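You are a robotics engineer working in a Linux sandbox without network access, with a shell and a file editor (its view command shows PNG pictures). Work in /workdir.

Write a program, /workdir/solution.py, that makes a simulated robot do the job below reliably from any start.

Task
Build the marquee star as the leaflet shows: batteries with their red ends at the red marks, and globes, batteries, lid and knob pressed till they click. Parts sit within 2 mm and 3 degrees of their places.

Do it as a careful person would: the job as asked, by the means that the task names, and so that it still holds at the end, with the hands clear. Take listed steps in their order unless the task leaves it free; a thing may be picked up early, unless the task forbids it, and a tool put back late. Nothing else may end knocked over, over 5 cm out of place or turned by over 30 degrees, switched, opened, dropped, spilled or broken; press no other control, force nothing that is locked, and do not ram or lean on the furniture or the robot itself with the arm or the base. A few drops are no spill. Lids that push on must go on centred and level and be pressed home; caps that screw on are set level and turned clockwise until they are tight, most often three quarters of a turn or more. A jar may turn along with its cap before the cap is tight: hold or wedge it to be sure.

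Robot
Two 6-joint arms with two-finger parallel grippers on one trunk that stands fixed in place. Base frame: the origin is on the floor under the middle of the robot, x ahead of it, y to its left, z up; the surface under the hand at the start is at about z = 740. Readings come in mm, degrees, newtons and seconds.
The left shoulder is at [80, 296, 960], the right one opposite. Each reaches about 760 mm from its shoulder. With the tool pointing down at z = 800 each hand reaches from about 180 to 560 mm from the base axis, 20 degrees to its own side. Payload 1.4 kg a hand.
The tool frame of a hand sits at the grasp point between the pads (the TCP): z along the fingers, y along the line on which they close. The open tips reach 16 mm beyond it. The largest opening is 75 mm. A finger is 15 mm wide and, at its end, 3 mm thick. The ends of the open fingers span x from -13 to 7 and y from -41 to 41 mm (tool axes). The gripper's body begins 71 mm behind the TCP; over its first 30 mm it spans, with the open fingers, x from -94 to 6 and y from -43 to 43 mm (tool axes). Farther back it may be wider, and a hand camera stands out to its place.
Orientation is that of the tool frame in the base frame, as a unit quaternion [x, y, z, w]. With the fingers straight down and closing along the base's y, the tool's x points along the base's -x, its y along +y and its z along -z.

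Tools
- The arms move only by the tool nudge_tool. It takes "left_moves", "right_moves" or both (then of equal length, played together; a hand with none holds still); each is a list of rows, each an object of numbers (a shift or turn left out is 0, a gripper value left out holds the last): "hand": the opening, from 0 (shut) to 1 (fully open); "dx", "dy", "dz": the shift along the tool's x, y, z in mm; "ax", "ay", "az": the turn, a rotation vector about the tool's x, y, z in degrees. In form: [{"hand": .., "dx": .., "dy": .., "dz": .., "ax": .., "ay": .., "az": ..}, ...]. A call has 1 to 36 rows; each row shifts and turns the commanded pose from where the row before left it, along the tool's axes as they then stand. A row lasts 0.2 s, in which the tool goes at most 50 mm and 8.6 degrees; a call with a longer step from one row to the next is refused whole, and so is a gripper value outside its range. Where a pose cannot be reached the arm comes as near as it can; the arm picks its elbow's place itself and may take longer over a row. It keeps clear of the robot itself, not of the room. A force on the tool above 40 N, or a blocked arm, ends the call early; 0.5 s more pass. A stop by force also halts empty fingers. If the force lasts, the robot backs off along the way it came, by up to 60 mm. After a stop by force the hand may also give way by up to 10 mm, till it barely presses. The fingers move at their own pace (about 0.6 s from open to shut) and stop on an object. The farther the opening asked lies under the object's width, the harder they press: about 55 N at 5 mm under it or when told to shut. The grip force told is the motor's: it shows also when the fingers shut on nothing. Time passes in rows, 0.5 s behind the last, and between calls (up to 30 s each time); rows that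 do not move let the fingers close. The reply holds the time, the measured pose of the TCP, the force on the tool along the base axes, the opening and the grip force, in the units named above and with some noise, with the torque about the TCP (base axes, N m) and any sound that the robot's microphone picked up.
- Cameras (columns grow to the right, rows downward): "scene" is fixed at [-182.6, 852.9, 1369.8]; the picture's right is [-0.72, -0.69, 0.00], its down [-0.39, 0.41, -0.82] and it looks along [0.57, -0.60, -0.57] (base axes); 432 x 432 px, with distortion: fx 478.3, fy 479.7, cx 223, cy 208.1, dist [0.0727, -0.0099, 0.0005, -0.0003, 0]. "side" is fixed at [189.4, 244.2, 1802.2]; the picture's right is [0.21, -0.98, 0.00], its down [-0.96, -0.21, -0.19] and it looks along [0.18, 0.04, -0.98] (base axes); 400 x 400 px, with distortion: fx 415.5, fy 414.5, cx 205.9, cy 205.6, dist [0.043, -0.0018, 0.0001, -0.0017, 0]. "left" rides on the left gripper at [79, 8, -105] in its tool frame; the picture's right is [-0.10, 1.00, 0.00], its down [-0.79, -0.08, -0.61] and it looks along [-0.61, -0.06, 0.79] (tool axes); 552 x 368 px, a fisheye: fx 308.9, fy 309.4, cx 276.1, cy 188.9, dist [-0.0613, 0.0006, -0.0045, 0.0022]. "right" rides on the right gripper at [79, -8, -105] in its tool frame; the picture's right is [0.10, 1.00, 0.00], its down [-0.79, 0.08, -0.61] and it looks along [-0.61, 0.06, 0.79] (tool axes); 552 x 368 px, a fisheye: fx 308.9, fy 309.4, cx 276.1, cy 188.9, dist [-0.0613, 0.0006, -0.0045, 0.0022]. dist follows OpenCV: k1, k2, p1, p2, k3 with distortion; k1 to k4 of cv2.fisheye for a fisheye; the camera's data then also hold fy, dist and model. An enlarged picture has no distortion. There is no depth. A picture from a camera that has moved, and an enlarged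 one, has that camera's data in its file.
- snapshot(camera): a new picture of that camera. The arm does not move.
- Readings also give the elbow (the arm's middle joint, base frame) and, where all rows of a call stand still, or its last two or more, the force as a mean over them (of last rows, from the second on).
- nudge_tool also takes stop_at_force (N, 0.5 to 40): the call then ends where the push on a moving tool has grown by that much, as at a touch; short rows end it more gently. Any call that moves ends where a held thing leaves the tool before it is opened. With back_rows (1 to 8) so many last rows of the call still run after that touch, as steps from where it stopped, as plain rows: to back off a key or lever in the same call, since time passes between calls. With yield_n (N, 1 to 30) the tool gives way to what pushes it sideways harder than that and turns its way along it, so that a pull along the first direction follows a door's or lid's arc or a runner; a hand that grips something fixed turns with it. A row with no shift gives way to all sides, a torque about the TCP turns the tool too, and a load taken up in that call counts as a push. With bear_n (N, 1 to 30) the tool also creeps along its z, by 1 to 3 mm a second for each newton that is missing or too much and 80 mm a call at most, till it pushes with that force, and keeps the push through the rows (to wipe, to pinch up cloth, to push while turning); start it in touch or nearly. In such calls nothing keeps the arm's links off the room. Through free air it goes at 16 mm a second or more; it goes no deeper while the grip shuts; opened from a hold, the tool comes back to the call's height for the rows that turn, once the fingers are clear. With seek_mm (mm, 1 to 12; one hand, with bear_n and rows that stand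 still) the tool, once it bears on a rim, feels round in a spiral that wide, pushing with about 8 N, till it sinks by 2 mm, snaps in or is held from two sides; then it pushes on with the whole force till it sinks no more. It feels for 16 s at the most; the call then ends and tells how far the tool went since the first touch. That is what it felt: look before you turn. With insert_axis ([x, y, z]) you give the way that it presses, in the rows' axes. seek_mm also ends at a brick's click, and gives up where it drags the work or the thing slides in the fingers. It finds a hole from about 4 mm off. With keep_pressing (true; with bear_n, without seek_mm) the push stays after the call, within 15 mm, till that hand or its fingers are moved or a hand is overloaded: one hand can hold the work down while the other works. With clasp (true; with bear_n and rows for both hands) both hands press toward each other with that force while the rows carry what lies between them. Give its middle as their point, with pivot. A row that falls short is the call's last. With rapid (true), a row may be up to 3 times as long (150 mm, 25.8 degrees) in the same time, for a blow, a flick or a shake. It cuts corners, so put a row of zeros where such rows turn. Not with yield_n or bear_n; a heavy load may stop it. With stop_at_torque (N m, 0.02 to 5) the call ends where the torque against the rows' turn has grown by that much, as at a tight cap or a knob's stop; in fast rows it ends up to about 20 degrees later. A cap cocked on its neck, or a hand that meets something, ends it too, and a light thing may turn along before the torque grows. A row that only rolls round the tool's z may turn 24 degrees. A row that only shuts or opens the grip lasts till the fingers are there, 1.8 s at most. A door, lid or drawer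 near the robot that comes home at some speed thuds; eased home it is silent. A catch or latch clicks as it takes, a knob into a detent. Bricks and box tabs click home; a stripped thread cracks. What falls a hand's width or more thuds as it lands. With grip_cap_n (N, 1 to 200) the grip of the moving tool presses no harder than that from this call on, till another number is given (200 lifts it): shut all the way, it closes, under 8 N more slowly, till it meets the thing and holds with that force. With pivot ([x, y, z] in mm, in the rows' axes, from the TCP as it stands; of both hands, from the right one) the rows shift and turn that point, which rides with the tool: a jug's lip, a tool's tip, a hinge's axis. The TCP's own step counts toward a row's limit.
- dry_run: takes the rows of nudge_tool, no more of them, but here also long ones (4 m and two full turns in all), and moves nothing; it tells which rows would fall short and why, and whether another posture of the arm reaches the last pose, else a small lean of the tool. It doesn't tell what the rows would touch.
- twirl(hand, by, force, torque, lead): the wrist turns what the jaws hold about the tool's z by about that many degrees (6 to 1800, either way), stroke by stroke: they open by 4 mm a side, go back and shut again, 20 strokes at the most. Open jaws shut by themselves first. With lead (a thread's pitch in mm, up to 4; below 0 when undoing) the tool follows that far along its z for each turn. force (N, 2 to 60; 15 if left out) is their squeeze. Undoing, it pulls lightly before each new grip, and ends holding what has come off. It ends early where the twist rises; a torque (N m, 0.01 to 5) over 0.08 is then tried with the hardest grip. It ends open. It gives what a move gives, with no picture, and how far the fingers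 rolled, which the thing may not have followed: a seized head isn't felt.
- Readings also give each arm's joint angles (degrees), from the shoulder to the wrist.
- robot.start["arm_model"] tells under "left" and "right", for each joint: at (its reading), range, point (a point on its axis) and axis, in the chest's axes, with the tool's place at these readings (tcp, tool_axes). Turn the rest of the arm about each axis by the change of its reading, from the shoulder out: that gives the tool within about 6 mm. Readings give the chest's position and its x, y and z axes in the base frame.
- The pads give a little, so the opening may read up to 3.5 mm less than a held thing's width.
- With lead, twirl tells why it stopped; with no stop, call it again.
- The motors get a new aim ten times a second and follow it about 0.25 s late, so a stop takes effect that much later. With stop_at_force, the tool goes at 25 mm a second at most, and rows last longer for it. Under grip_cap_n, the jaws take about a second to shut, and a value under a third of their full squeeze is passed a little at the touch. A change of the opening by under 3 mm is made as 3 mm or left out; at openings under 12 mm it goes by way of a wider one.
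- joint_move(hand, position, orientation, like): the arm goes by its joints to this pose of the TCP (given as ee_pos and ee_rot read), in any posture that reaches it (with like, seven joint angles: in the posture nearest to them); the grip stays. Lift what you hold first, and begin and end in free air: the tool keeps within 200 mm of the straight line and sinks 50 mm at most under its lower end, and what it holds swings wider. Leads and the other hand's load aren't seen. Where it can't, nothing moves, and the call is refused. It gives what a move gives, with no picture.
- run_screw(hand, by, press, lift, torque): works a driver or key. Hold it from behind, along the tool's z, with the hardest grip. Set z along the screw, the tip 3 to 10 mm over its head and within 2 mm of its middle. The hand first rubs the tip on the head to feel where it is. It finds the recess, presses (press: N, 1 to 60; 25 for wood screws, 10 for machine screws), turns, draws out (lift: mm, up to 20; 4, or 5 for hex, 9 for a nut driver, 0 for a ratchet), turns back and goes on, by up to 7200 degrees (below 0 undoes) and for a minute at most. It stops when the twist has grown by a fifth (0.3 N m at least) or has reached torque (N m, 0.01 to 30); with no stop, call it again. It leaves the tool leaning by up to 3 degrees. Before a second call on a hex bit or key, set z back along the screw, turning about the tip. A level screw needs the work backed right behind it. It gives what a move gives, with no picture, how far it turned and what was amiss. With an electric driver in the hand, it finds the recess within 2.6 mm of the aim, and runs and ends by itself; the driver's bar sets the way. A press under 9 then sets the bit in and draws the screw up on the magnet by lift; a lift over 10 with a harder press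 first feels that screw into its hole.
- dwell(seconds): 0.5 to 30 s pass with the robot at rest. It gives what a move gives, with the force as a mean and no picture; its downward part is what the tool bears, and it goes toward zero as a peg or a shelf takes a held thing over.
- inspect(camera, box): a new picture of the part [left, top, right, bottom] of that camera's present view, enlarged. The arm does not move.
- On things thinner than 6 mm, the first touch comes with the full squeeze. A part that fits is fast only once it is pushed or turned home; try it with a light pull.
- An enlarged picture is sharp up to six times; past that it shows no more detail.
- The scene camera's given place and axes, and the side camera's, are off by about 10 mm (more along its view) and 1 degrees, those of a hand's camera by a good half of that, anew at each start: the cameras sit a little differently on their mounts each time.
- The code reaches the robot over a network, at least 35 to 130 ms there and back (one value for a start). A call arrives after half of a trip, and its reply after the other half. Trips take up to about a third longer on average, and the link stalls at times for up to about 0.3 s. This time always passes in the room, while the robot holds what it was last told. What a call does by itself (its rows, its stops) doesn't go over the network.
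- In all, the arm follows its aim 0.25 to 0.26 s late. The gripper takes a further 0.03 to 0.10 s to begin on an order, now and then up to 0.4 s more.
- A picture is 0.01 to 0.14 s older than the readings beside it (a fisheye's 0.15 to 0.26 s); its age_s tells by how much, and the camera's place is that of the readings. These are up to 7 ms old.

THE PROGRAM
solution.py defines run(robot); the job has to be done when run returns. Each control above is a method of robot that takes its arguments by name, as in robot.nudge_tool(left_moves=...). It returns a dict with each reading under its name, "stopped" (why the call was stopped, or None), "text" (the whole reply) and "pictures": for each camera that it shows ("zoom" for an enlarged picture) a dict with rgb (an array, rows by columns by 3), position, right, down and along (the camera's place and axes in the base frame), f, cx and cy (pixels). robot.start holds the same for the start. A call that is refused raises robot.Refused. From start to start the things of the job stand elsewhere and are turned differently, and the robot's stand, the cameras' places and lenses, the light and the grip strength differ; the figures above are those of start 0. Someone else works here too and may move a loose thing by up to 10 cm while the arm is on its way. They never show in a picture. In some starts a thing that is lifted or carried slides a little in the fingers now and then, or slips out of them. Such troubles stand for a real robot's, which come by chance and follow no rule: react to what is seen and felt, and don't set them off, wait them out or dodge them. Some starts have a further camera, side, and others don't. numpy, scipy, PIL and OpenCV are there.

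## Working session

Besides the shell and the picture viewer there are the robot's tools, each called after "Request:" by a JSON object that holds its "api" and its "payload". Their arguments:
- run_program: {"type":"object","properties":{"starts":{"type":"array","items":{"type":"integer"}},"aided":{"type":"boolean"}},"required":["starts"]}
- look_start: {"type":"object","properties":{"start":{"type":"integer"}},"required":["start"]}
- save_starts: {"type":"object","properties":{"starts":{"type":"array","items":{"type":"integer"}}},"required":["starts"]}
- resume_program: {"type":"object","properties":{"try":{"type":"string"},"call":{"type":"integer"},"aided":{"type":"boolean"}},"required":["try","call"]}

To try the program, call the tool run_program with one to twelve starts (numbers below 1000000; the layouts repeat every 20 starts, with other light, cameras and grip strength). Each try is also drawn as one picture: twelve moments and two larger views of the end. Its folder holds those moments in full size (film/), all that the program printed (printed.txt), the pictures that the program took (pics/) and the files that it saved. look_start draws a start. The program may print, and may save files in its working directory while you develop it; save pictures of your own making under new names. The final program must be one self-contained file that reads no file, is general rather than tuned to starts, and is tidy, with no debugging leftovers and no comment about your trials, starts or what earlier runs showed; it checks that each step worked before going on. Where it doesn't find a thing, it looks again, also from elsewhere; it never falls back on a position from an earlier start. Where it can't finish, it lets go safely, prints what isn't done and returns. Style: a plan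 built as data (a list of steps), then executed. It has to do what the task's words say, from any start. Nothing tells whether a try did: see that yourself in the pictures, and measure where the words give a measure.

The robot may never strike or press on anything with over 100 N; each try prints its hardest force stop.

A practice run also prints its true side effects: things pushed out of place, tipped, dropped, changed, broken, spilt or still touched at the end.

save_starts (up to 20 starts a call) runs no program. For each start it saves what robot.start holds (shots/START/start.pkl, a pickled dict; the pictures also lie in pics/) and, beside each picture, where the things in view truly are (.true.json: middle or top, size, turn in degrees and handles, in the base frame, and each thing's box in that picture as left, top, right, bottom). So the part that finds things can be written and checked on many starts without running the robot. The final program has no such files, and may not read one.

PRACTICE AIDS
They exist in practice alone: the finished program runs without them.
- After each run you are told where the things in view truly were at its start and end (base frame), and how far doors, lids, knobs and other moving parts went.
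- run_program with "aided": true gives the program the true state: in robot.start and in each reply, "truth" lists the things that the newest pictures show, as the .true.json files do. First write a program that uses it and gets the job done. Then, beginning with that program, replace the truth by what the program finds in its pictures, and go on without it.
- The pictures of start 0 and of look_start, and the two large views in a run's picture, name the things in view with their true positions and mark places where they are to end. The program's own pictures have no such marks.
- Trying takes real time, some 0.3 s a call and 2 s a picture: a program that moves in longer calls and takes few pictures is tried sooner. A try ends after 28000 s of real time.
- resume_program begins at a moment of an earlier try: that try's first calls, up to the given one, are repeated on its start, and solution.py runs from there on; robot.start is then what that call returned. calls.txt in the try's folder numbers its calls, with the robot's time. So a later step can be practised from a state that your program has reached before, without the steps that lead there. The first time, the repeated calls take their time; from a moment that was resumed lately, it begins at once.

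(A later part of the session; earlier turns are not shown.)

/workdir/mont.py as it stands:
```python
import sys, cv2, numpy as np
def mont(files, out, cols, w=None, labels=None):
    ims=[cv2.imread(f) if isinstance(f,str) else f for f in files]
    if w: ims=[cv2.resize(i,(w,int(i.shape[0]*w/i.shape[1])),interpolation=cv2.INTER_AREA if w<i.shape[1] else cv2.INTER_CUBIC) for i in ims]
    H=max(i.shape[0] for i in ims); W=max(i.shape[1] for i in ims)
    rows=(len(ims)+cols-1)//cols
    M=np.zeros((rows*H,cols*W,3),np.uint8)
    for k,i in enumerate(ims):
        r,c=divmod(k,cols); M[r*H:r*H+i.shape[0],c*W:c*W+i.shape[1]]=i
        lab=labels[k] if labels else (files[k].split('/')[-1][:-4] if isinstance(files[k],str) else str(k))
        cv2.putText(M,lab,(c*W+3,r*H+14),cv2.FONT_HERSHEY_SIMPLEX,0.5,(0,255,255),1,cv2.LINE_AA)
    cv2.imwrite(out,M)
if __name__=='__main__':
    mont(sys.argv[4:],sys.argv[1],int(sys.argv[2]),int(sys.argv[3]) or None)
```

```bash
cd /workdir && cat dev/m7*.py dev/m8*.py; cat off.py tplan.py
```

```text
# ----------------------------------------------------------------------------
# An arm. Its joints are soft and stick, so rows are worked out joint by joint
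# ----------------------------------------------------------------------------

OPEN = 75.0
DEAD_BAND = np.array([0.25, 0.65, 0.4, 0.35, 0.38, 0.35])      # degrees that a moving joint trails its aim
STIFFNESS = np.array([1200, 1100, 1200, 400, 200, 200])        # N mm a degree
LIFT = np.array([0, -1, 0, 1, 0, 0])
PARKED = np.array([-55, 5, 105, 70, 90, 0])


class Trouble(Exception):
    """Something did not go as planned; the step begins again with a look."""


def camera_of(picture):
    axes = np.array([picture[axis] for axis in ('right', 'down', 'along')]).T
    return pose(picture['position'], Rotation.from_matrix(axes).as_matrix())


class Arm:
    """bias is what the true joint angles have over their readings, mount the camera's pose in the tool's frame."""

    def __init__(self, robot, name):
        self.robot, self.name, self.bias, self.load = robot, name, np.zeros(6), None
        self.sightings, self.fingertips = [], []
        self.read(robot.start)
        self.aim = self.readings.copy()
        self.lens = View(robot.start['pictures'][name])
        self.mount = self.told_mount = inv(self.tool) @ camera_of(robot.start['pictures'][name])

    @property
    def joints(self):
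        return self.readings + self.bias

    @property
    def tool(self):
        return tool_at(self.name, self.joints)

    @property
    def camera(self):
        return self.tool @ self.mount

    def room(self, joints):
        return np.minimum(joints - JOINT_LIMITS[0], JOINT_LIMITS[1] - joints) - np.abs(self.bias)

    def read(self, reply):
        angles = np.delete(reply[f'{self.name}_joint angles'], 2)
        J, miss = jacobian(self.name, angles), reply[f'{self.name}_ee_pos'] - tool_at(self.name, angles)[:3, 3]
        self.readings = angles + J.T @ np.linalg.solve(J @ J.T + 11 * np.eye(3), miss)
        self.width = reply[f'{self.name}_width']
        self.force = np.array(reply.get(f'{self.name}_mean force', reply[f'{self.name}_wrist_force']))

    def follow(self, path, width=None):
        """Play one row for each set of joint angles. Tells whether a click was heard."""
        aims = np.vstack([self.aim, np.array(path) - self.bias])
        rows = [dict(zip(('dx', 'dy', 'dz', 'ax', 'ay', 'az'), untwist(inv(a) @ b).tolist()))
                for a, b in itertools.pairwise(tool_at(self.name, aims))]
        if width is not None:
            rows[0]['hand'] = float(np.clip(width / OPEN, 0, 1))
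        clicked = False
        for first in range(0, len(rows), 36):
            reply = self.robot.nudge_tool(**{f'{self.name}_moves': rows[first:first + 36]})
            self.read(reply)
            clicked |= 'click' in reply['text']
            if reply['stopped']:
                self.aim = self.readings.copy()
                raise Trouble(reply['stopped'])
        self.aim = aims[-1]
        return clicked

    def hold(self, rows=2, width=None):
        return self.follow([self.aim + self.bias] * rows, width)

    def steps(self, corners, pace):
        """Rows from the present aim through some joint angles, none longer than pace (mm)."""
        path = []
        for a, b in itertools.pairwise([self.aim + self.bias, *corners]):
            tools = tool_at(self.name, np.linspace(a, b, 9))
            longest = max(max(norm(B[:3, 3] - A[:3, 3]), 5.5 * turn_between(A, B)) for A, B in itertools.pairwise(tools))
            path += list(np.linspace(a, b, int(np.ceil(8 * longest / pace - 0.01)) + 1)[1:])
        return path

    def way(self, goal, ground):
        """Rows to some joint angles by the lowest arch that clears everything."""
        points = hand_points(self.width)
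        if self.load:
            part, grasp = self.load
            points = np.r_[points, apply(inv(grasp), part.kind.points)]
        arches = []
        for lift in (0, 2, 4, 7, 10, 14, 20, 28):
            corners = [self.joints, self.joints + lift * LIFT, goal + lift * LIFT, goal]
            tools = tool_at(self.name, np.concatenate([np.linspace(a, b, n) for (a, b), n in
                                                       zip(itertools.pairwise(corners), (4, 60, 4))]))
            gaps, = ground.gaps(tools, points, (14,))
            slack = [gaps[end] + 0.3 * np.linalg.norm(tools[:, :3, 3] - tools[end, :3, 3], axis=1) for end in (0, -1)]
            arches.append((max((np.minimum(np.minimum(*slack), 20) - 4 - gaps).max(), 0), lift, corners))
            if arches[-1][0] == 0:
                break
        return self.steps(min(arches, key=lambda arch: arch[:2])[2][1:], 30 if self.load else 44)

    def travel(self, goal, ground, width=None):
        self.follow(self.way(goal, ground) + [goal] * 3, width)
        self.aim = self.readings + np.clip(self.aim - self.readings, -DEAD_BAND, DEAD_BAND)

    def descent(self, tool, height):
        """The joint angles along a plumb line down to a pose, and the lead that keeps the joints moving there."""
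        heights = np.r_[np.arange(height, 9, -9), np.arange(min(height, 9), 0, -3), 0]
        line = joints_for(self.name, np.array([raised(tool, h) for h in heights]))
        side = np.where(joints_for(self.name, raised(tool, 4)) - line[-1] > 1e-6, -1, 1)
        return line, side * DEAD_BAND

    def approach(self, tool, height, ground=None, width=None):
        """Come down on a pose from a height, with a run-up, so that each joint always arrives from the same side."""
        line, lead = self.descent(tool, height)
        run_up = line[-1] - np.sign(lead) * np.maximum(np.sign(lead) * (line[-1] - line[0]), 0.6)
        path = self.way(run_up - lead, ground) if ground else self.steps([run_up - lead], 20)
        path += [run_up - lead, run_up + lead, (run_up + line[0]) / 2 + lead, *(line + lead), line[-1] + lead]
        self.follow(path + [path[-1]], width)
        lag = self.aim - self.readings - lead
        self.aim = self.aim - (1.0 if ground else 0.6) * lag

    def miss(self, tool, point=(0, 0, 0)):
        """By how much a point that rides with the tool is off from where it would be at that pose."""
        return apply(self.tool, point) - apply(tool, point)

    def settle(self, tool, height, within, point=(0, 0, 0), width=None, again=8, tries=5):
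        """Approach a pose till the hand has come to rest close enough to it."""
        for attempt in range(tries):
            self.approach(tool, height if attempt == 0 else again, width=width)
            miss = self.miss(tool, point)
            if max(norm(miss[:2]), 0.5 * abs(miss[2])) < within * (1 + 0.25 * attempt):
                return
        if norm(miss) > 4:
            raise Trouble('the hand does not get to its place')

    def plumb(self, height, width=None):
        """Go straight up or down from where the hand is."""
        start, moved = self.joints, np.array([0, 1, 1, 1, 0, 0], bool)
        heights = np.linspace(0, 1, int(abs(height) / 6) + 3) ** (1.5 if height > 0 else 1) * height
        line = joints_for(self.name, np.array([raised(self.tool, h) for h in heights]))
        lead = np.sign(line[1] - start) * DEAD_BAND
        path = np.where(moved, line + lead, self.aim + self.bias)
        return self.follow([*self.steps([path[0]], 20), *path[1:], path[-1]], width)

    def bear(self, force, point=(0, 0, 0), rows=4):
        """Push with a force (N, base axes) at a point that rides with the tool, or relax if it is nought."""
        ends = apply(self.tool, point), *(apply(T, point) for T in tool_at(self.name, self.joints + 0.01 * np.eye(6)))
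        torques = (np.array(ends[1:]) - ends[0]) @ force / np.radians(0.01)
        goal = self.joints + torques / STIFFNESS + DEAD_BAND * np.tanh(torques / STIFFNESS / DEAD_BAND)
        return self.follow([*np.linspace(self.aim + self.bias, goal, rows + 1)[1:], goal, goal])

    def grip(self, width):
        self.hold(5, width)

    def picture(self, points=None):
        """A picture from the hand, enlarged on some points if given, and its camera's pose."""
        if points is None:
            return View(self.robot.snapshot(camera=self.name)['pictures'][self.name]), self.camera
        pixels = self.lens.project(apply(inv(self.camera), points))
        low, high = (np.clip(end, 0, self.lens.size) for end in (pixels.min(0), pixels.max(0)))
        half = np.clip((high - low).max() / 2, 46, self.lens.size / 2)
        middle = np.clip((low + high) / 2, half, self.lens.size - half)
        box = np.r_[middle - half, middle + half].astype(int).tolist()
        return View(self.robot.inspect(camera=self.name, box=box)['pictures']['zoom']), self.camera


# ----------------------------------------------------------------------------
# Finding the things, and learning how the arms err
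# ----------------------------------------------------------------------------

STOCK = {BOARD: 1, LEAFLET: 1, TRAY: 2, LINER: 1, RIM: 1, BATTERY: 3, LID: 1, PINK_GLOBE: 2, WHITE_GLOBE: 3, KNOB: 1,
         SHIRT: 1}
SEARCH_GRID = np.mgrid[150:700:30, -570:810:30, TABLE:TABLE + 1].reshape(3, -1).T
TIPS = np.array([[0, -OPEN / 2, 14], [0, OPEN / 2, 14]])
BOARD_MARKS = np.array([(*at, 10) for at in (*SOCKETS, *SLOTS, SHAFT, *(polar(100, a) for a in STAR_POINTS))])
ARM_SPREAD = np.array([0.7, 0.7, 1.0, 3.0, 1.5, 2.5, 5, 5, 7, 0.6, 0.6, 0.6])


def around(points, margin):
    return np.concatenate([points + margin * step for step in np.r_[np.eye(3), -np.eye(3)]])


def hand_mask(arm):
    """Where the open hand hides the view of its own camera."""
    columns, rows = arm.lens.size // 4
    pixels = np.mgrid[:rows, :columns].reshape(2, -1).T[:, ::-1] * 4 + 1.5
    hit = cast(hand_bodies(inv(arm.mount), OPEN), arm.lens.rays(pixels)).reshape(rows, columns) >= 0
    return cv2.resize(cv2.dilate(hit.astype(np.uint8), np.ones((5, 5))), arm.lens.size) > 0


def lookouts(arm, ground):
    """Joint angles at which the hand is high and free."""
    tools = np.array([pose([*SHOULDERS[arm.name][:2] + polar(reach, bearing), z], rz(bearing + yaw) @ ry(lean) @ DOWN)
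                      for reach in (230, 300, 380, 450) for bearing in range(-60, 61, 20) for z in (850, 940)
                      for yaw in (-90, -45, 0, 45, 90) for lean in (15, -10, -35, -60)])
    joints, points = joints_for(arm.name, tools), hand_points(OPEN)[::3]
    lowest = (tools[:, 2, :3] @ points.T).min(1) + tools[:, 2, 3]
    return joints[(arm.room(joints).min(1) > 5) & (ground.gaps(tools, points, (25,))[0] > 25)
                  & (body_gap(tools, points) > 25) & (lowest > TABLE + 80)]


def sights(arm, joints, points):
    """How well each point is seen from each set of joint angles, from 0 to 1."""
    cameras = tool_at(arm.name, joints) @ arm.mount
    lines = points - cameras[:, None, :3, 3]
    local, distance = lines @ cameras[:, :3, :3], np.linalg.norm(lines, axis=2)
    pixels = arm.lens.project(local)
    seen = arm.lens.holds(pixels, 15)
    seen[seen] = ~hand_mask(arm)[tuple(pixels[seen].astype(int).T[::-1])]
    steep, central = -lines[..., 2] / distance, local[..., 2] / distance
    return seen * np.minimum(280 / distance, 1) ** 2 * np.clip(3 * steep - 1.3, 0, 1) * np.clip(3 * central - 1.5, 0, 1)


def calibrate(arms, board):
    """Fit the arms' biases and mounts, and the backboard's place, to what the cameras saw. Gives that place."""
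    def errors(x):
        return [(arm, own[:6], arm.told_mount @ twist(own[6:])) for arm, own in zip(arms, x[3:].reshape(2, 12))]

    def misses(x):
        middle, parts = pose([0, -40, 0]), [x[3:] / np.tile(ARM_SPREAD, 2)]
        back = inv(board @ pose([*x[:2], 0], rz(x[2])) @ middle)
        for arm, bias, mount in errors(x):
            parts += [untwist(back @ tool_at(arm.name, readings + bias) @ mount @ seen @ middle)
                      / [0.8, 0.8, 0.8, 0.3, 0.3, 0.2] for readings, seen in arm.sightings]
            parts += [(apply(mount, seen) - TIPS).ravel() / 0.4 for seen in arm.fingertips]
        return np.concatenate(parts)

    result = least_squares(misses, least_squares(misses, np.zeros(27)).x, loss='soft_l1', f_scale=2.0)
    for arm, bias, mount in errors(result.x):
        arm.bias, arm.mount = bias, mount
    note(f'calibration {result.x[3:15]} {result.x[15:]} rms {np.sqrt(np.mean(result.fun ** 2)):.2f}')
    return board @ pose([*result.x[:2], 0], rz(result.x[2]))


def lying(centre, tilt, bearing):
    return pose(centre, rz(bearing) @ ry(tilt))


def levelled(place, height):
    return pose([*place[:2, 3], height], rz(heading(place[:3, 0])))


class Bench:
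    """The two arms and what they have found."""

    def __init__(self, robot):
        self.arms, self.things, self.cleared = [Arm(robot, name) for name in SIDES], [], False

    def found(self, *kinds):
        return [thing for thing in self.things if thing.kind in kinds]

    def missing(self, kinds):
        return [kind for kind in kinds if len(self.found(kind)) < STOCK[kind]]

    @property
    def board(self):
        return self.found(BOARD)[0]

    def ground(self):
        """Till the leaflet has been looked for, the far half of the table counts as taken."""
        held = [arm.load[0] for arm in self.arms if arm.load]
        things = [thing for thing in self.things if thing not in held]
        return Ground(things if self.cleared else things + [Thing(FAR_HALF, pose([0, 0, TABLE]))])

    def use(self, arm):
        """Only one arm works at a time; the other waits at its own side."""
        for other in self.arms:
            if other is not arm and np.abs(other.joints - PARKED).max() > 8:
                other.travel(PARKED, self.ground(), OPEN)
        return arm

    def fit(self, arm, shot, solids, guess, spread, reach, but=None, axes=np.eye(3)):
        others = [t.body for t in self.things if t is not but] + hand_bodies(arm.tool, arm.width)
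        fit = Fit(*shot, solids, guess, spread, others, reach, axes)
        if 0.3 < fit.share < 0.8:
            again = Fit(*shot, solids, fit.place, spread, others, reach / 2, axes)
            fit = again if again.support > fit.support else fit
        return fit

    def fit_globe(self, arm, shot, kind, guess, reach, but):
        """First the ball, then the way its neck points."""
        ball = self.fit(arm, shot, kind.solids[:1], guess, [reach, reach, 3, 1, 1, 1], reach, but)
        if ball.share < 0.35:
            return ball
        centre = ball.place[:3, 3]
        guesses = [pose(centre)] + [lying(centre, tilt, bearing) for tilt, step in ((90, 20), (125, 40), (55, 60))
                                    for bearing in range(0, 360, step)]
        fits = [self.fit(arm, shot, kind.solids, guess, [1, 1, 2, 8, 8, 15], 1.5, but) for guess in guesses]
        tilts = np.array([angle_between(fit.place[:3, 2], UP) for fit in fits])
        best = np.argmax([fit.support for fit in fits] - 0.25 * np.minimum(np.minimum(tilts, np.abs(tilts - 90)), 30))
        fit, upright = fits[best], tilts[best] < 15
        fit.place = pose(fit.place[:3, 3]) if upright else lying(fit.place[:3, 3], tilts[best], heading(fit.place[:3, 2]))
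        return fit

    def rested(self, kind, place, camera):
        """A place moved along the line of sight to the height at which such a thing would lie there."""
        floor = TABLE + FELT * any((np.abs(apply(inv(t.place), place[:3, 3])[:2]) < 130).all() for t in self.found(TRAY))
        height = floor + kind.rest + {LINER: 23, BATTERY: 5, PINK_GLOBE: 1.5, WHITE_GLOBE: 1.5}.get(kind, 0)
        line = place[:3, 3] - camera[:3, 3]
        return shifted(place, line * (height - place[2, 3]) / line[2])

    def fit_resting(self, arm, shot, kind, guess, reach, but=None):
        if kind in GLOBES:
            return self.fit_globe(arm, shot, kind, guess, reach, but)
        height, tilt = {LINER: (4, 4), BATTERY: (4, 2), LEAFLET: (1, 1), SHIRT: (5, 1)}.get(kind, (2, 1))
        return self.fit(arm, shot, kind.solids, guess, [reach, reach, height, tilt, tilt, 10], reach, but)

    def candidates(self, arm, shot, kind):
        """Places in a whole picture at which a thing of this kind may lie."""
        if kind is LEAFLET:
            return [self.board.place @ pose([0, y, 0], rz(yaw)) for y in range(130, 260, 25) for yaw in (-8, 0, 8)]
        on_table = kind in (*SUPPORTS, SHIRT)
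        floor = TABLE if on_table else TABLE + FELT + kind.rest + {LINER: 23, BATTERY: 5}.get(kind, 0)
        return [place for backdrop in (['table'] if on_table else ['felt', 'table']) for _, place in
                scan(*shot, kind.solids[:1] if kind in GLOBES else kind.solids, kind.period, floor, backdrop,
                     hand_mask(arm), 14 if kind.small else 4)]

    def taken(self, kind, place, camera):
        """Whether something known already accounts for what is seen at a place."""
        if not kind.small:
            rivals = self.found(kind, *SUPPORTS) if kind in (*SUPPORTS, SHIRT) else self.found(kind)
            return any(norm(t.position - place[:3, 3]) < 170 for t in rivals)
        rivals = [t for t in self.things if t.kind.small or t.kind in (LEAFLET, SHIRT)]
        bodies = [(t.kind.solids, shifted(t.place, -camera[:3, 3])) for t in rivals]
        marks = [apply(t.place, [0, 0, 10]) for t in self.found(LINER)] + list(apply(self.board.place, BOARD_MARKS[:9]))
        middle = apply(place, [0, 0, 0 if kind.rest else 8])
        return (cast(bodies, unit(middle - camera[:3, 3])[None])[0] >= 0
                or min(norm((mark - middle)[:2]) for mark in marks) < 11)

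    def examine(self, arm, wanted):
        """Take a picture, and check on an enlarged one whatever looks like a thing that is still missing."""
        shot = arm.picture()
        for kind in self.missing(wanted):
            reach, solids = np.clip(kind.radius / 5, 5, 22), kind.solids[:1] if kind in GLOBES else kind.solids
            height = 12 if kind is BOARD and not arm.sightings else 3
            fits = [self.fit(arm, shot, solids, place, [reach, reach, height, height / 4, height / 4, 10], reach)
                    for place in self.candidates(arm, shot, kind) if not self.taken(kind, place, shot[1])]
            tried = []
            for rough in sorted(fits, key=lambda fit: -fit.support):
                at = rough.place[:3, 3]
                if (rough.share > 0.5 and rough.length > 2 * kind.radius and len(tried) < 3 and self.missing([kind])
                        and all(norm(at - other) > 10 for other in tried) and not self.taken(kind, rough.place, shot[1])
                        and not self.confirm(arm, kind, rough.place)):
                    tried.append(at)

    def confirm(self, arm, kind, place):
        shot = arm.picture(around(apply(place, kind.points[kind.points[:, 2] < 100]), 14))
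        if kind not in (*SUPPORTS, LEAFLET):
            place = self.rested(kind, place, shot[1])
        guesses = place @ spun((0, 0, 0), (0, 90) if kind is TRAY else [0])
        fit = max((self.fit_resting(arm, shot, kind, guess, np.clip(kind.radius / 10, 4, 14)) for guess in guesses),
                  key=lambda fit: fit.support)
        good = fit.share > (0.55 if kind is SHIRT else 0.7) and fit.length > {LEAFLET: 1.2, TRAY: 4.5}.get(kind, 3) * kind.radius
        note(f'confirm {kind.name} {good} share {fit.share:.2f} length {fit.length:.0f} at {fit.place[:3, 3]}', fit=fit)
        if good:
            self.things.append(Thing(kind, levelled(fit.place, TABLE) if kind in (*SUPPORTS, LEAFLET) else fit.place))
        return good

    def search(self, wanted, middle, spread, looks):
        """Look from wherever the most is left to see round a middle, till all that is wanted is found."""
        weights = np.exp(-0.5 * (((SEARCH_GRID[:, :2] - middle) / spread) ** 2).sum(1))
        visited = []
        while self.missing(wanted) and len(visited) < looks:
            options, ground = [], self.ground()
            for arm in self.arms:
                joints = lookouts(arm, ground)
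                seen = sights(arm, joints, SEARCH_GRID)
                worth = seen @ weights / (1 + np.abs(joints - arm.joints).max(1) / 500)
                for earlier in (at for who, at in visited if who is arm):
                    worth *= 1 - 0.8 * np.exp(-np.abs(joints - earlier).max(1) / 30)
                options.append((worth.max(), arm, joints[worth.argmax()], seen[worth.argmax()]))
            _, arm, joints, seen = max(options, key=lambda option: option[0])
            self.use(arm).travel(joints, ground, OPEN)
            note(f'look from {arm.name} {arm.tool[:3, 3]} for {[k.name for k in self.missing(wanted)]}')
            self.examine(arm, wanted)
            weights *= 1 - 0.85 * seen
            visited.append((arm, joints))

    def learn(self, arm):
        """Look at the backboard and the fingertips from several sides to learn where the hand truly is."""
        joints = lookouts(arm, self.ground())
        seen = sights(arm, joints, apply(self.board.place, BOARD_MARKS)).mean(1)
        joints, apart = joints[seen > 0.5 * seen.max()], 1e3 * seen[seen > 0.5 * seen.max()] / seen.max()
        for _ in range(11):
            goal = joints[apart.argmax()]
            apart = np.minimum(apart, np.linalg.norm((joints - goal) * [1, 1, 1, 1, 1, 0.5], axis=1))
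            self.use(arm).approach(tool_at(arm.name, goal), 9, self.ground(), OPEN)
            doubt = (30, 16, 10)[min(len(arm.sightings), 2)]
            shot = arm.picture(around(apply(self.board.place, BOARD_MARKS), doubt + 10))
            fit = max((self.fit(arm, shot, BOARD.solids, shifted(self.board.place, step), [30, 30, 30, 4, 4, 4], doubt,
                                self.board) for step in around(np.zeros((1, 3)), doubt / 3)), key=lambda f: f.support)
            note(f'board from {arm.name}: share {fit.share:.2f} length {fit.length:.0f} off {untwist(inv(self.board.place) @ fit.place)}', fit=fit)
            if fit.share < 0.7 or fit.length < 450:
                continue
            arm.sightings.append((arm.readings, inv(arm.camera) @ fit.place))
            if len(arm.sightings) > 1 and len(arm.fingertips) < 2:
                arm.fingertips += self.fingertips(arm)
            self.board.place = calibrate(self.arms, self.board.place)
            if len(arm.sightings) >= 6 and arm.fingertips:
                return
        raise Trouble(f'the {arm.name} camera gets no clear view of the backboard and the fingertips')

    def fingertips(self, arm):
        """Where the open fingertips are in the camera's frame; nothing if they don't stand out."""
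        solids = [Solid(s.points + [0, side * arm.width / 2, 0], s.paint, s.traced)
                  for side in (-1, 1) for s in FINGERS[side]]
        shot, others = arm.picture(around(apply(arm.tool, TIPS), 16)), [t.body for t in self.things]
        fit = max((Fit(*shot, solids, arm.tool @ pose(step), [8, 8, 8, 1, 1, 2], others, 10, arm.tool[:3, :3])
                   for step in around(np.zeros((1, 3)), 4)), key=lambda f: f.support)
        note(f'fingertips share {fit.share:.2f} length {fit.length:.0f} {untwist(inv(arm.tool) @ fit.place)}', fit=fit)
        return [apply(inv(arm.camera) @ fit.place, TIPS)] if fit.share > 0.8 else []

    def survey(self):
        for arm in self.arms:
            if self.missing([BOARD]):
                self.examine(arm, [BOARD])
        self.search([BOARD], (400, 150), (200, 250), 8)
        if self.missing([BOARD]):
            raise Trouble('the backboard is not in sight')
        for arm in self.arms:
            self.learn(arm)
        self.search([LEAFLET], apply(self.board.place, [0, 190, 0])[:2], (40, 170), 5)
        self.cleared = True
        wanted = [kind for kind in STOCK if kind not in (SHIRT, LEAFLET)]
        self.search(wanted, self.board.position[:2] + [30, -40], (170, 420), 10)
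        self.furnish()

    def furnish(self):
        """The holders lie in the tray that has the batteries; a shirt matters only near a part off the trays."""
        batteries = np.array([thing.position[:2] for thing in self.found(BATTERY)]).reshape(-1, 1, 2)
        for place in (tray.place @ twin for tray in self.found(TRAY) for twin in TRAY.twins):
            cradles = apply(place, [(*at, 0) for at in CRADLES])[:, :2]
            if (np.linalg.norm(batteries - cradles, axis=2) < 10).sum() >= 2:
                self.things.append(Thing(HOLDERS, place))
        for part in self.found(*GLOBES, BATTERY, LID, KNOB):
            if min((norm(part.position - tray.position) for tray in self.found(TRAY)), default=0) > 140:
                self.search([SHIRT], part.position[:2], (120, 120), 1)


import json,glob,pickle,os,time,sys
for f in sorted(glob.glob('dev/m[0-9]*.py')): exec(compile(open(f).read(),f,'exec'))
from mont import mont
np.set_printoptions(precision=2, suppress=True, linewidth=200)
if os.path.exists('v/a.png'): os.remove('v/a.png')
def loadpic(f):
    d=json.load(open(f[:-4]+'.json')); d={k:(np.array(v) if isinstance(v,list) else v) for k,v in d.items()}
    d['rgb']=cv2.imread(f)[:,:,::-1].copy(); return d
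def campose(p): return pose(p['position'],Rotation.from_matrix(np.array([p[k] for k in('right','down','along')]).T).as_matrix())
def rd(r,h): return pose(r[h+'_ee_pos'],Rotation.from_quat(r[h+'_ee_rot']).as_matrix())
def gam(im,g=0.5): return (255*(im/255.)**g).astype(np.uint8)
def draw(view,camera,fits,s=1.0,g=0.7):
    im=cv2.resize(gam(view.image,g)[:,:,::-1],None,fx=s,fy=s,interpolation=cv2.INTER_CUBIC)
    for f in fits:
        if f.length:
            for u,ok in zip(view.project(apply(inv(camera)@f.place,f.outline.points)),f.good): cv2.circle(im,tuple(np.int32((u+.5)*s*8-4)),6,(0,255,0) if ok else (0,0,255),-1,cv2.LINE_AA,3)
    return im
def truth(s):
    th={}
    for f in glob.glob(f'shots/{s}/pics/*.true.json'):
        for x in json.load(open(f))['things']: th[(x['name'],tuple(x['centre']))]=x
    return list(th.values())
def true_things(s,tr=None):
    out=[]
    for t in tr or truth(s):
        c=np.array(t['centre']); R=rz(t['yaw']); n=t['name']; foot=t['foot_top_z'][0]
        at=lambda k,off,z: out.append(Thing(k,pose([*(c+R@[*off,0])[:2],z],R)))
        if n=='star backboard': at(BOARD,(0,25.85),740)
        elif n=='globe tray': at(PARTS_TRAY,(0,0),740)
        elif n=='star tray': at(STAR_TRAY,(0,0),740)
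        elif n=='glitter liner': at(LINER,(0,-9.5),c[2]-9.5)
        elif n=='star rim': at(RIM,(0,-10.3),c[2]-13)
        elif n=='battery': at(BATTERY,(0,0),c[2])
        elif n=='battery lid': at(LID,(0,0),foot)
        elif n=='dimmer knob': at(KNOB,(0,0),foot)
        elif n=='marquee leaflet': at(LEAFLET,(0,-96),740)
        elif 'shirt' in n: at(SHIRT,(0,0),740)
        elif 'globe' in n:
            R=R@ry(t['tilt']); out.append(Thing(PINK_GLOBE if 'pink' in n else WHITE_GLOBE,pose(c+R@[0,0,2.6],R)))
    return out
exec(open('off.py').read())
class A:
    def __init__(s,n): s.name=n
    def room(s,q): return np.minimum(q-JOINT_LIMITS[0],JOINT_LIMITS[1]-q)-2
arms=[A('left'),A('right')]
SE=[(LINER,(0,0,9.4)),(RIM,(0,0,3))]+[(k,(*SOCKETS[i],29.5)) for i,k in ((0,WHITE_GLOBE),(1,PINK_GLOBE),(2,PINK_GLOBE),(3,WHITE_GLOBE),(4,WHITE_GLOBE))]+[(BATTERY,(*SLOTS[i],12.7)) for i in (1,0,2)]+[(LID,(-14,-127,13)),(KNOB,(*SHAFT,9.5))]
tilt=lambda T:round(angle_between(T[:3,2],-UP))
for s in map(int,sys.argv[1:]):
    th=true_things(s); B=[t for t in th if t.kind is BOARD][0]; t0=time.time(); out=[]; n=0
    for kind,at in SE:
        seat=B.place@pose(at); c=[t for t in th if t.kind is kind and t.seat is None]
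        if not c: out.append('MISSING '+kind.name); continue
        legs=[first_leg(arms,th,p,seat) for p in c]; i=int(np.argmin([l.cost for l in legs])); p,l=c[i],legs[i]; d=f'{kind.name[:4]} {l.cost:.0f}:'
        for k in range(4):
            if not np.isfinite(l.cost): d+='FAIL'; break
            d+=f'{l.arm.name[0].upper()}{tilt(l.take)}>{tilt(l.put)} '; n+=1
            p.place=l.put@inv(l.grasp)
            if l.last: break
            if kind in GLOBES and p.place[2,2]>0.9: p.place=pose(p.position)
            l=first_leg(arms,th,p,seat)
        p.place=seat; p.seat=at; out.append(d)
    print(s,n,'%.0fs'%(time.time()-t0),'| '.join(out),flush=True)
```

View /workdir/start0/pics/000_scene.png

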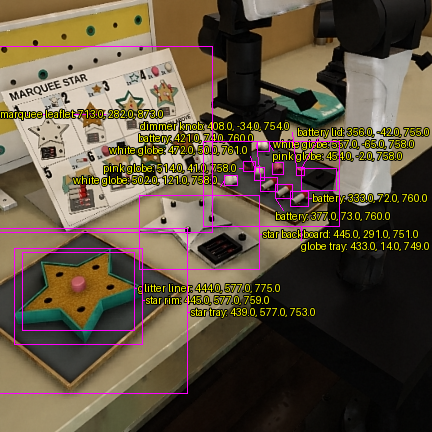

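View /workdir/start0/pics/000_side.png

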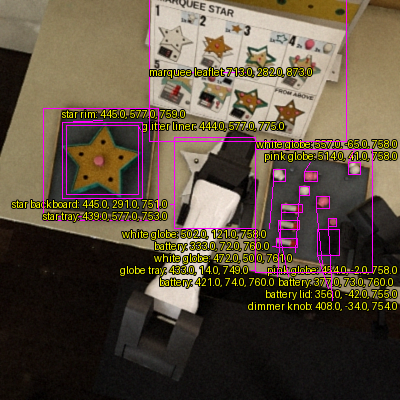

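```bash
cd /workdir && for s in 0 3 5 16; do echo == $s; grep -E "calibration|board from|fingertips" runs/012_start$s/out.txt | cut -c1-230; done | head -120
```

```text
== 0
   5   10.2 board from left: share 0.94 length 1445 off [ 1.52 -9.93 -3.98 -0.45  1.51  0.06] [f002]
   5   10.2 calibration [-0.   -0.03 -0.04  0.34 -1.32 -0.21 -0.01  0.18 -0.91  0.17 -0.05 -0.03] [ 0. -0. -0.  0.  0. -0.  0. -0. -0. -0. -0. -0.] rms 0.18
   7   18.6 board from left: share 0.93 length 1186 off [-2.42  6.58  1.92 -1.8   0.18 -0.05] [f003]
   8   18.6 fingertips share 0.86 length 117 [-2.15  1.32 -1.94  0.6   0.22  0.49] [f004]
   8   18.6 calibration [-0.   -0.09 -0.11 -0.5  -1.54  2.17 -2.22 -1.87 -0.56  0.45  0.27 -0.14] [-0. -0. -0.  0.  0. -0.  0.  0.  0. -0.  0.  0.] rms 0.44
  10   23.9 board from left: share 0.85 length 1368 off [-1.4  -3.51 -2.58 -0.81  0.72 -0.26] [f005]
  11   23.9 fingertips share 0.83 length 115 [-0.02  0.1  -0.09  0.53  0.32  0.18] [f006]
  11   23.9 calibration [-0.   -0.43  0.24 -0.4  -1.83  1.88 -2.86 -2.58 -0.52  0.16  0.53 -0.03] [ 0.  0. -0. -0.  0. -0.  0.  0.  0. -0.  0. -0.] rms 0.59
  13   28.5 board from left: share 0.87 length 1405 off [ 0.66 -0.67 -1.38 -0.24 -0.19 -0.05] [f007]
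  13   28.5 calibration [ 0.   -0.38  0.09 -0.35 -1.81  1.99 -3.01 -2.49 -0.51  0.21  0.59  0.  ] [ 0. -0.  0. -0. -0. -0. -0.  0. -0.  0.  0.  0.] rms 0.60
  15   35.5 board from left: share 0.84 length 1110 off [-2.7   1.52  0.13 -0.2  -0.36  0.21] [f008]
  15   35.5 calibration [-0.   -0.42  0.17 -0.45 -1.84  1.91 -2.95 -2.45 -0.61  0.24  0.57 -0.03] [ 0. -0.  0.  0.  0. -0. -0.  0. -0.  0.  0.  0.] rms 0.72
  17   40.0 board from left: share 0.85 length 1415 off [ 0.81  1.01  0.12  0.01 -0.74 -0.04] [f009]
  17   40.0 calibration [-0.   -0.36  0.1  -0.37 -1.8   1.89 -3.09 -2.68 -0.62  0.15  0.63 -0.02] [-0. -0.  0. -0. -0. -0.  0.  0. -0. -0.  0.  0.] rms 0.75
  20   51.2 board from right: share 0.91 length 1279 off [-0.18 -9.56  5.68 -2.3   0.03 -0.11] [f010]
  20   51.2 calibration [-0.12 -0.36  0.09 -0.37 -1.79  1.89 -3.09 -2.68 -0.62  0.15  0.63 -0.02] [ 0.04  0.31  0.34 -1.71  1.74 -0.17 -0.91 -1.66  4.8  -0.17  0.01  0.03] rms 0.75
  22   58.4 board from right: share 0.81 length 1214 off [-9.44 14.16  0.25 -0.36  0.55 -0.21] [f011]
  23   58.4 fingertips share 0.67 length 114 [ 2.46 -5.98 -1.64  1.15 -0.43  3.06] [f012]
  23   58.4 calibration [-1.08 -0.33  0.06 -0.36 -1.78  1.9  -3.1  -2.69 -0.62  0.15  0.64 -0.02] [ 0.16  0.02  0.6  -1.08  1.93 -0.95  6.7   1.21  7.22 -0.12  0.46  0.04] rms 0.77
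  25   64.6 board from right: share 0.84 length 1170 off [ 1.1   5.76  2.22  0.11 -0.14 -0.32] [f013]
  26   64.6 fingertips share 0.82 length 116 [-0.53  1.55 -1.55 -0.37  0.19  0.24] [f014]
  26   64.6 calibration [-1.22 -0.3   0.01 -0.34 -1.77  1.78 -3.05 -2.71 -0.61  0.14  0.61 -0.03] [ 0.2   0.08  0.41 -1.1   1.68 -0.51  4.71  0.47  7.9   0.15  0.74 -0.22] rms 0.99
  28   71.0 board from right: share 0.79 length 989 off [ 0.51  0.27 -0.21 -0.44 -0.05  0.04] [f015]
  29   71.0 fingertips share 0.42 length 79 [-0.51  0.26  0.77  0.2   0.26  0.64] [f016]
  29   71.0 calibration [-1.31 -0.3   0.01 -0.34 -1.77  1.79 -3.05 -2.71 -0.61  0.14  0.61 -0.03] [ 0.28  0.06  0.54 -1.3   1.74 -0.53  4.73  0.62  7.92  0.21  0.72 -0.22] rms 0.97
  31   77.5 board from right: share 0.91 length 985 off [ 0.05  0.85  0.62 -0.34  0.2  -0.04] [f017]
  32   77.5 fingertips share 0.82 length 114 [-0.05 -0.1  -0.52 -0.46  0.59 -0.52] [f018]
  32   77.5 calibration [-1.36 -0.29  0.   -0.33 -1.77  1.78 -3.05 -2.72 -0.61  0.14  0.61 -0.03] [ 0.36  0.07  0.5  -1.3   1.79 -0.71  5.06  0.63  8.15  0.26  0.58 -0.1 ] rms 0.95
  34   82.7 board from right: share 0.84 length 1225 off [ 0.77 -0.56 -0.09 -0.27  0.27  0.11] [f019]
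  34   82.7 calibration [-1.32 -0.3   0.01 -0.34 -1.77  1.81 -3.06 -2.71 -0.61  0.14  0.62 -0.03] [ 0.36  0.13  0.36 -1.17  1.82 -0.65  5.03  0.51  8.12  0.22  0.6  -0.13] rms 0.94
== 3
   5    8.9 board from left: share 0.91 length 1496 off [-0.81 -8.79 -5.65  1.31 -3.68  0.16] [f002]
   5    8.9 calibration [-0.    0.03  0.18  3.33  1.28  0.55 -0.04  0.28 -1.59  0.19  0.07  0.02] [ 0. -0.  0. -0. -0. -0. -0. -0. -0.  0.  0. -0.] rms 0.27
   7   16.0 board from left: share 0.98 length 1522 off [-0.16 -8.68 -1.3   0.55 -0.07  0.14] [f003]
   8   16.0 fingertips share 0.85 length 112 [ 0.35  4.48  3.63  1.15 -0.59  1.1 ] [f004]
   8   16.0 calibration [-0.    0.34  0.33  3.13  0.82  0.32 -5.88  2.82 -4.02  0.14  0.75 -0.3 ] [-0. -0. -0.  0.  0.  0.  0.  0. -0.  0. -0. -0.] rms 0.54
  10   23.3 board from left: share 0.89 length 1378 off [ 1.92  1.56  2.05  0.45 -0.27  0.26] [f005]
  11   23.3 fingertips share 0.61 length 113 [ 0.21 -0.63 -0.74 -0.43  0.43 -0.91] [f006]
  11   23.3 calibration [-0.    0.02  0.93  2.89  0.88  0.8  -5.36  3.   -4.12  0.16  0.58 -0.53] [ 0.  0. -0. -0. -0.  0. -0. -0.  0. -0.  0.  0.] rms 0.61
  13   30.1 board from left: share 0.88 length 1341 off [ 2.89  2.62 -0.29  0.28 -0.86 -0.01] [f007]
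  14   30.1 fingertips share 0.90 length 115 [ 0.08 -0.25 -0.74  0.11  0.56 -0.5 ] [f008]
  14   30.1 calibration [ 0.    0.26  0.39  3.54  0.76  0.73 -5.44  2.16 -3.73 -0.08  0.67 -0.29] [ 0. -0. -0. -0. -0. -0.  0.  0. -0. -0.  0. -0.] rms 0.77
  16   34.6 board from left: share 0.88 length 1224 off [-0.83  2.1  -0.06 -0.1  -0.31  0.04] [f009]
  16   34.6 calibration [-0.    0.34  0.25  3.62  0.75  0.49 -5.52  2.16 -3.77 -0.06  0.71 -0.31] [-0. -0. -0.  0.  0. -0. -0.  0.  0.  0. -0. -0.] rms 0.79
  18   42.3 board from left: share 0.93 length 1358 off [ 0.19  2.41 -0.31  0.09 -0.27  0.11] [f010]
  18   42.3 calibration [ 0.    0.37  0.16  3.78  0.82  0.45 -5.24  2.1  -3.74 -0.09  0.59 -0.32] [ 0.  0.  0. -0.  0.  0. -0.  0. -0. -0.  0.  0.] rms 0.82
  21   54.9 board from right: share 0.91 length 1242 off [-27.03  24.84  21.04   5.16   2.23   0.36] [f011]
  21   54.9 calibration [-0.04  0.34  0.2   3.77  0.82  0.43 -5.23  2.1  -3.74 -0.09  0.58 -0.32] [-0.81  0.47  0.7   4.   -1.25 -0.38 -5.47 -1.3   1.93  0.16  0.14  0.28] rms 0.84
  23   59.1 board from right: share 0.88 length 1288 off [ 1.06 -1.86 -0.84 -0.01 -0.06  0.07] [f012]
  24   59.1 fingertips share 0.83 length 121 [ 3.73 -3.54 -3.69 -0.32  0.69  0.67] [f013]
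  24   59.1 calibration [-0.26  0.32  0.25  3.76  0.84  0.32 -5.19  2.09 -3.74 -0.1   0.57 -0.32] [-1.26  0.24  0.37  4.84 -1.43 -0.43 -2.82 -0.75  7.39 -0.06  0.33 -0.13] rms 0.82
  26   65.5 board from right: share 0.97 length 1344 off [ 1.2  -3.85 -1.52  0.01  0.06 -0.06] [f014]
  27   65.5 fingertips share 0.89 length 115 [-0.13 -0.07  0.21 -0.3   0.37  0.28] [f015]
  27   65.5 calibration [-0.12  0.31  0.26  3.76  0.84  0.29 -5.18  2.08 -3.74 -0.1   0.56 -0.32] [-1.34  0.29  0.12  5.04 -1.33 -0.08 -3.39 -0.2   7.3   0.16  0.62 -0.22] rms 0.84
  29   71.5 board from right: share 0.91 length 1131 off [-1.65  0.53 -0.36 -0.19  0.16  0.02] [f016]
  29   71.5 calibration [-0.11  0.31  0.26  3.76  0.84  0.29 -5.18  2.08 -3.74 -0.1   0.56 -0.32] [-1.38  0.24  0.14  5.13 -1.44 -0.12 -3.14 -0.42  7.28  0.06  0.51 -0.29] rms 0.84
  31   78.5 board from right: share 0.92 length 1169 off [ 1.65 -2.06 -1.7  -0.23 -0.44  0.01] [f017]
  31   78.5 calibration [-0.14  0.3   0.27  3.76  0.85  0.27 -5.17  2.08 -3.75 -0.1   0.56 -0.32] [-1.42  0.23  0.17  4.96 -1.57 -0.24 -2.72 -0.17  7.26  0.17  0.33 -0.37] rms 0.85
  33   82.7 board from right: share 0.80 length 1316 off [-0.66 -2.42 -1.76 -0.14 -0.12 -0.01] [f018]
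  33   82.7 calibration [-0.02  0.3   0.27  3.76  0.85  0.27 -5.17  2.08 -3.75 -0.1   0.56 -0.32] [-1.44  0.05  0.36  4.94 -1.54 -0.17 -2.61 -0.09  7.23  0.21  0.28 -0.38] rms 0.88
== 5
   5    8.3 board from left: share 0.96 length 1355 off [-6.08  0.02  2.7   3.71 -0.64  0.09] [f002]
   5    8.3 calibration [-0.    0.25  0.44  2.77 -0.75  0.36  0.04 -0.66  1.25  0.   -0.11 -0.11] [-0.  0.  0.  0. -0. -0. -0.  0.  0. -0.  0. -0.] rms 0.23
   7   14.6 board from left: share 0.96 length 1287 off [ 0.47 -3.49  3.6   1.14  0.24 -0.15] [f003]
   8   14.6 fingertips share 0.89 length 112 [ 3.17  3.36 -2.52  0.5   0.03 -0.3 ] [f004]
   8   14.6 calibration [ 0.   -0.01  0.45  3.26 -1.31 -1.05 -2.96  1.35  5.42  0.35 -0.11  0.26] [ 0.  0.  0. -0. -0. -0. -0.  0.  0. -0. -0. -0.] rms 0.34
  10   19.5 board from left: share 0.92 length 1176 off [-0.23  2.43  0.7   0.2  -0.12 -0.05] [f005]
  11   19.5 fingertips share 0.86 length 109 [-0.08  0.12  0.05  0.2   0.41  0.19] [f006]
  11   19.5 calibration [ 0.    0.35 -0.03  3.41 -1.38 -0.8  -3.39  1.38  5.41  0.37  0.07  0.25] [ 0.  0.  0.  0. -0.  0.  0.  0.  0. -0. -0. -0.] rms 0.38
  13   27.3 board from left: share 0.98 length 1503 off [-1.    0.04  2.37  0.01  0.29  0.08] [f007]
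  13   27.3 calibration [ 0.    0.16  0.33  3.16 -1.49 -0.96 -3.49  1.23  5.4   0.3   0.12  0.26] [-0. -0. -0. -0. -0.  0.  0.  0. -0. -0. -0. -0.] rms 0.47
  15   35.9 board from left: share 0.94 length 1240 off [-0.26 -1.92 -0.19 -0.13 -0.11 -0.04] [f008]
  15   35.9 calibration [ 0.    0.18  0.32  3.13 -1.53 -0.88 -3.4   1.16  5.37  0.27  0.06  0.28] [ 0. -0. -0.  0. -0. -0. -0.  0.  0. -0.  0. -0.] rms 0.51
  17   44.5 board from left: share 0.97 length 1263 off [ 0.57  0.58  1.01  0.12 -0.28  0.05] [f009]
  17   44.5 calibration [ 0.    0.32  0.18  3.17 -1.55 -0.83 -3.37  1.19  5.38  0.28  0.04  0.3 ] [-0.  0.  0.  0.  0. -0.  0.  0. -0.  0. -0.  0.] rms 0.52
  20   58.6 board from right: share 0.92 length 1434 off [27.94 15.99 -1.46 -3.35 -3.56 -0.63] [f010]
  20   58.6 calibration [-0.85  0.35  0.14  3.18 -1.54 -0.82 -3.37  1.2   5.38  0.29  0.04  0.29] [ 2.02  0.07  0.37 -4.73  0.77  0.55 14.13 -5.99 -3.27 -0.27 -0.08 -0.34] rms 0.74
  22   64.5 board from right: share 0.91 length 1239 off [-22.37  16.58  -1.03   0.05  -0.7    0.26] [f011]
  23   64.5 fingertips share 0.79 length 100 [15.62 13.1  -4.11  1.37 -1.14  0.76] [f012]
  23   64.5 calibration [-3.49  0.35  0.14  3.18 -1.52 -0.85 -3.35  1.21  5.38  0.29  0.03  0.29] [ 3.26 -0.11  0.85 -5.23  0.62 -0.78 -0.66  2.12  5.34 -0.15  0.16  0.09] rms 0.95
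  25   73.3 board from right: share 0.87 length 1286 off [ 2.2   2.63 -3.04 -0.94 -0.66  0.04] [f013]
  26   73.3 fingertips share 0.48 length 88 [ 1.63 -1.62  3.59  0.2  -0.05 -0.04] [f014]
  26   73.3 calibration [-4.37  0.34  0.14  3.18 -1.51 -0.87 -3.34  1.21  5.39  0.29  0.03  0.3 ] [ 3.21  0.25  0.44 -5.65  0.62 -1.65  0.44  4.39  6.24  0.12  0.07 -0.08] rms 1.01
  28   81.6 board from right: share 0.98 length 1384 off [-1.43 -1.52 -0.21 -0.25  0.    0.07] [f015]
  29   81.6 fingertips share 0.88 length 117 [ 0.71  0.64 -3.15 -0.2   0.33  0.5 ] [f016]
  29   81.6 calibration [-4.59  0.34  0.15  3.18 -1.51 -0.89 -3.34  1.21  5.39  0.29  0.02  0.3 ] [ 3.14  0.18 -0.11 -5.07  0.67 -1.4  -0.98  3.11  9.01  0.17  0.45 -0.4 ] rms 1.03
  31   88.3 board from right: share 0.87 length 1161 off [ 3.31 -0.22 -1.03 -0.31 -0.21 -0.12] [f017]
  32   88.3 fingertips share 0.91 length 106 [ 0.27  0.42  0.46  0.88 -1.11  0.4 ] [f018]
  32   88.3 calibration [-4.31  0.33  0.16  3.18 -1.51 -0.9  -3.33  1.21  5.39  0.29  0.02  0.3 ] [ 3.2  -0.13  0.44 -5.35  0.61 -0.96 -1.14  2.99  8.85  0.07  0.47 -0.52] rms 1.02
  34   93.8 board from right: share 0.98 length 1269 off [ 0.76  2.96  1.93  0.12  0.2  -0.1 ] [f019]
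  34   93.8 calibration [-4.33  0.32  0.17  3.17 -1.49 -0.94 -3.32  1.21  5.39  0.29  0.01  0.3 ] [ 3.24 -0.06  0.37 -5.34  0.55 -0.89 -1.09  3.17  8.84  0.15  0.45 -0.54] rms 1.06
== 16
   5    8.0 board from left: share 0.94 length 1262 off [-13.48 -17.82  -0.77   5.68  -1.52   0.24] [f002]
   5    8.0 calibration [-0.    0.17  0.37  4.93  0.73  0.99  0.01  0.13 -0.79  0.06  0.17  0.06] [ 0.  0.  0. -0.  0.  0.  0.  0. -0. -0. -0. -0.] rms 0.34
   7   15.4 board from left: share 0.90 length 1221 off [ 2.34 16.71  4.08  0.29  1.15  0.18] [f003]
   8   15.4 fingertips share 0.89 length 116 [-3.36  1.31 -1.05  0.14  0.28 -0.06] [f004]
   8   15.4 calibration [-0.    0.04  0.66  4.74 -0.37  4.84 -0.75 -3.36 -1.91 -0.08 -0.25  0.05] [ 0. -0.  0. -0. -0. -0. -0. -0.  0.  0.  0.  0.] rms 0.57
  10   20.1 board from left: share 0.95 length 1481 off [-0.8   0.8   0.59 -0.32  0.26 -0.04] [f005]
  11   20.1 fingertips share 0.61 length 113 [ 0.24 -0.52  0.7  -0.73 -1.14 -0.46] [f006]
  11   20.1 calibration [ 0.   -0.07  0.78  4.58 -0.42  4.75 -0.8  -3.27 -1.86 -0.06 -0.24  0.09] [ 0. -0. -0.  0. -0.  0. -0. -0.  0. -0. -0. -0.] rms 0.58
  13   27.9 board from left: share 0.75 length 1295 off [ 4.26  4.94 -1.27  0.46 -0.57 -0.19] [f007]
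  14   27.9 fingertips share 0.87 length 107 [-0.04  0.05 -0.    0.58  0.31  0.54] [f008]
  14   27.9 calibration [ 0.   -0.04  0.68  5.   -0.71  4.63 -2.06 -3.18 -1.83 -0.02  0.33  0.07] [-0. -0. -0. -0. -0. -0.  0. -0. -0.  0. -0. -0.] rms 0.76
  16   35.4 board from left: share 0.91 length 1188 off [ 0.79  1.89  1.4  -0.15 -0.09 -0.11] [f009]
  16   35.4 calibration [ 0.   -0.15  0.89  4.86 -0.59  4.43 -2.05 -3.07 -1.82  0.02  0.32  0.09] [ 0. -0.  0.  0.  0. -0.  0. -0.  0.  0. -0.  0.] rms 0.81
  18   40.9 board from left: share 0.57 length 1387 off [ 0.94  2.25  0.47 -0.09  0.11 -0.03] [f010]
  20   46.4 board from left: share 0.83 length 1261 off [ 0.32 -0.7   0.4  -0.14  0.14 -0.21] [f011]
  20   46.4 calibration [ 0.   -0.15  0.9   4.84 -0.58  4.44 -2.08 -3.14 -1.82 -0.    0.33  0.1 ] [ 0. -0.  0.  0.  0.  0.  0.  0. -0.  0.  0. -0.] rms 0.79
  23   58.9 board from right: share 0.86 length 1329 off [-30.09  16.02   5.51  -2.4    3.26  -1.89] [f012]
  23   58.9 calibration [-1.   -0.13  0.87  4.84 -0.57  4.42 -2.08 -3.15 -1.82 -0.    0.34  0.09] [ 1.18 -0.14  0.47  1.67  2.73 -1.9   8.02 -8.86 -8.29 -0.12 -0.16 -0.54] rms 0.91
  25   63.3 board from right: share 0.75 length 1162 off [-2.38  1.78 -3.02  0.02 -0.28 -0.11] [f013]
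  26   63.3 fingertips share 0.87 length 113 [ 4.76  6.77  0.71 -0.19  0.32 -0.16] [f014]
  26   63.3 calibration [-1.82 -0.13  0.88  4.84 -0.56  4.34 -2.1  -3.15 -1.82 -0.    0.35  0.08] [ 1.85 -0.4   1.17  1.22  2.53 -2.11  1.26 -5.22 -6.31 -0.15 -0.35 -0.49] rms 0.91
  28   70.2 board from right: share 0.86 length 1337 off [-0.71 -8.84 -2.15 -0.89  0.23  0.03] [f015]
  29   70.2 fingertips share 0.63 length 115 [ 0.02 -0.87  1.02 -1.63 -1.25 -1.55] [f016]
  29   70.2 calibration [-1.79 -0.14  0.9   4.83 -0.54  4.2  -2.12 -3.15 -1.82 -0.    0.36  0.08] [ 2.02 -0.08  0.64  1.53  3.39 -1.52 -0.82 -5.47 -6.59 -0.31  0.52 -0.09] rms 1.04
  31   78.4 board from right: share 0.86 length 1058 off [ 2.16 -2.32 -3.86 -0.48 -1.05  0.17] [f017]
  32   78.4 fingertips share 0.37 length 89 [-0.34 -0.1   0.8  -0.76 -0.26 -0.18] [f018]
  32   78.4 calibration [-1.79 -0.14  0.91  4.83 -0.53  4.11 -2.14 -3.16 -1.83 -0.01  0.37  0.07] [ 1.91 -0.23  0.74  1.31  3.12 -1.59  0.27 -5.08 -6.6  -0.1   0.09 -0.33] rms 1.12
```

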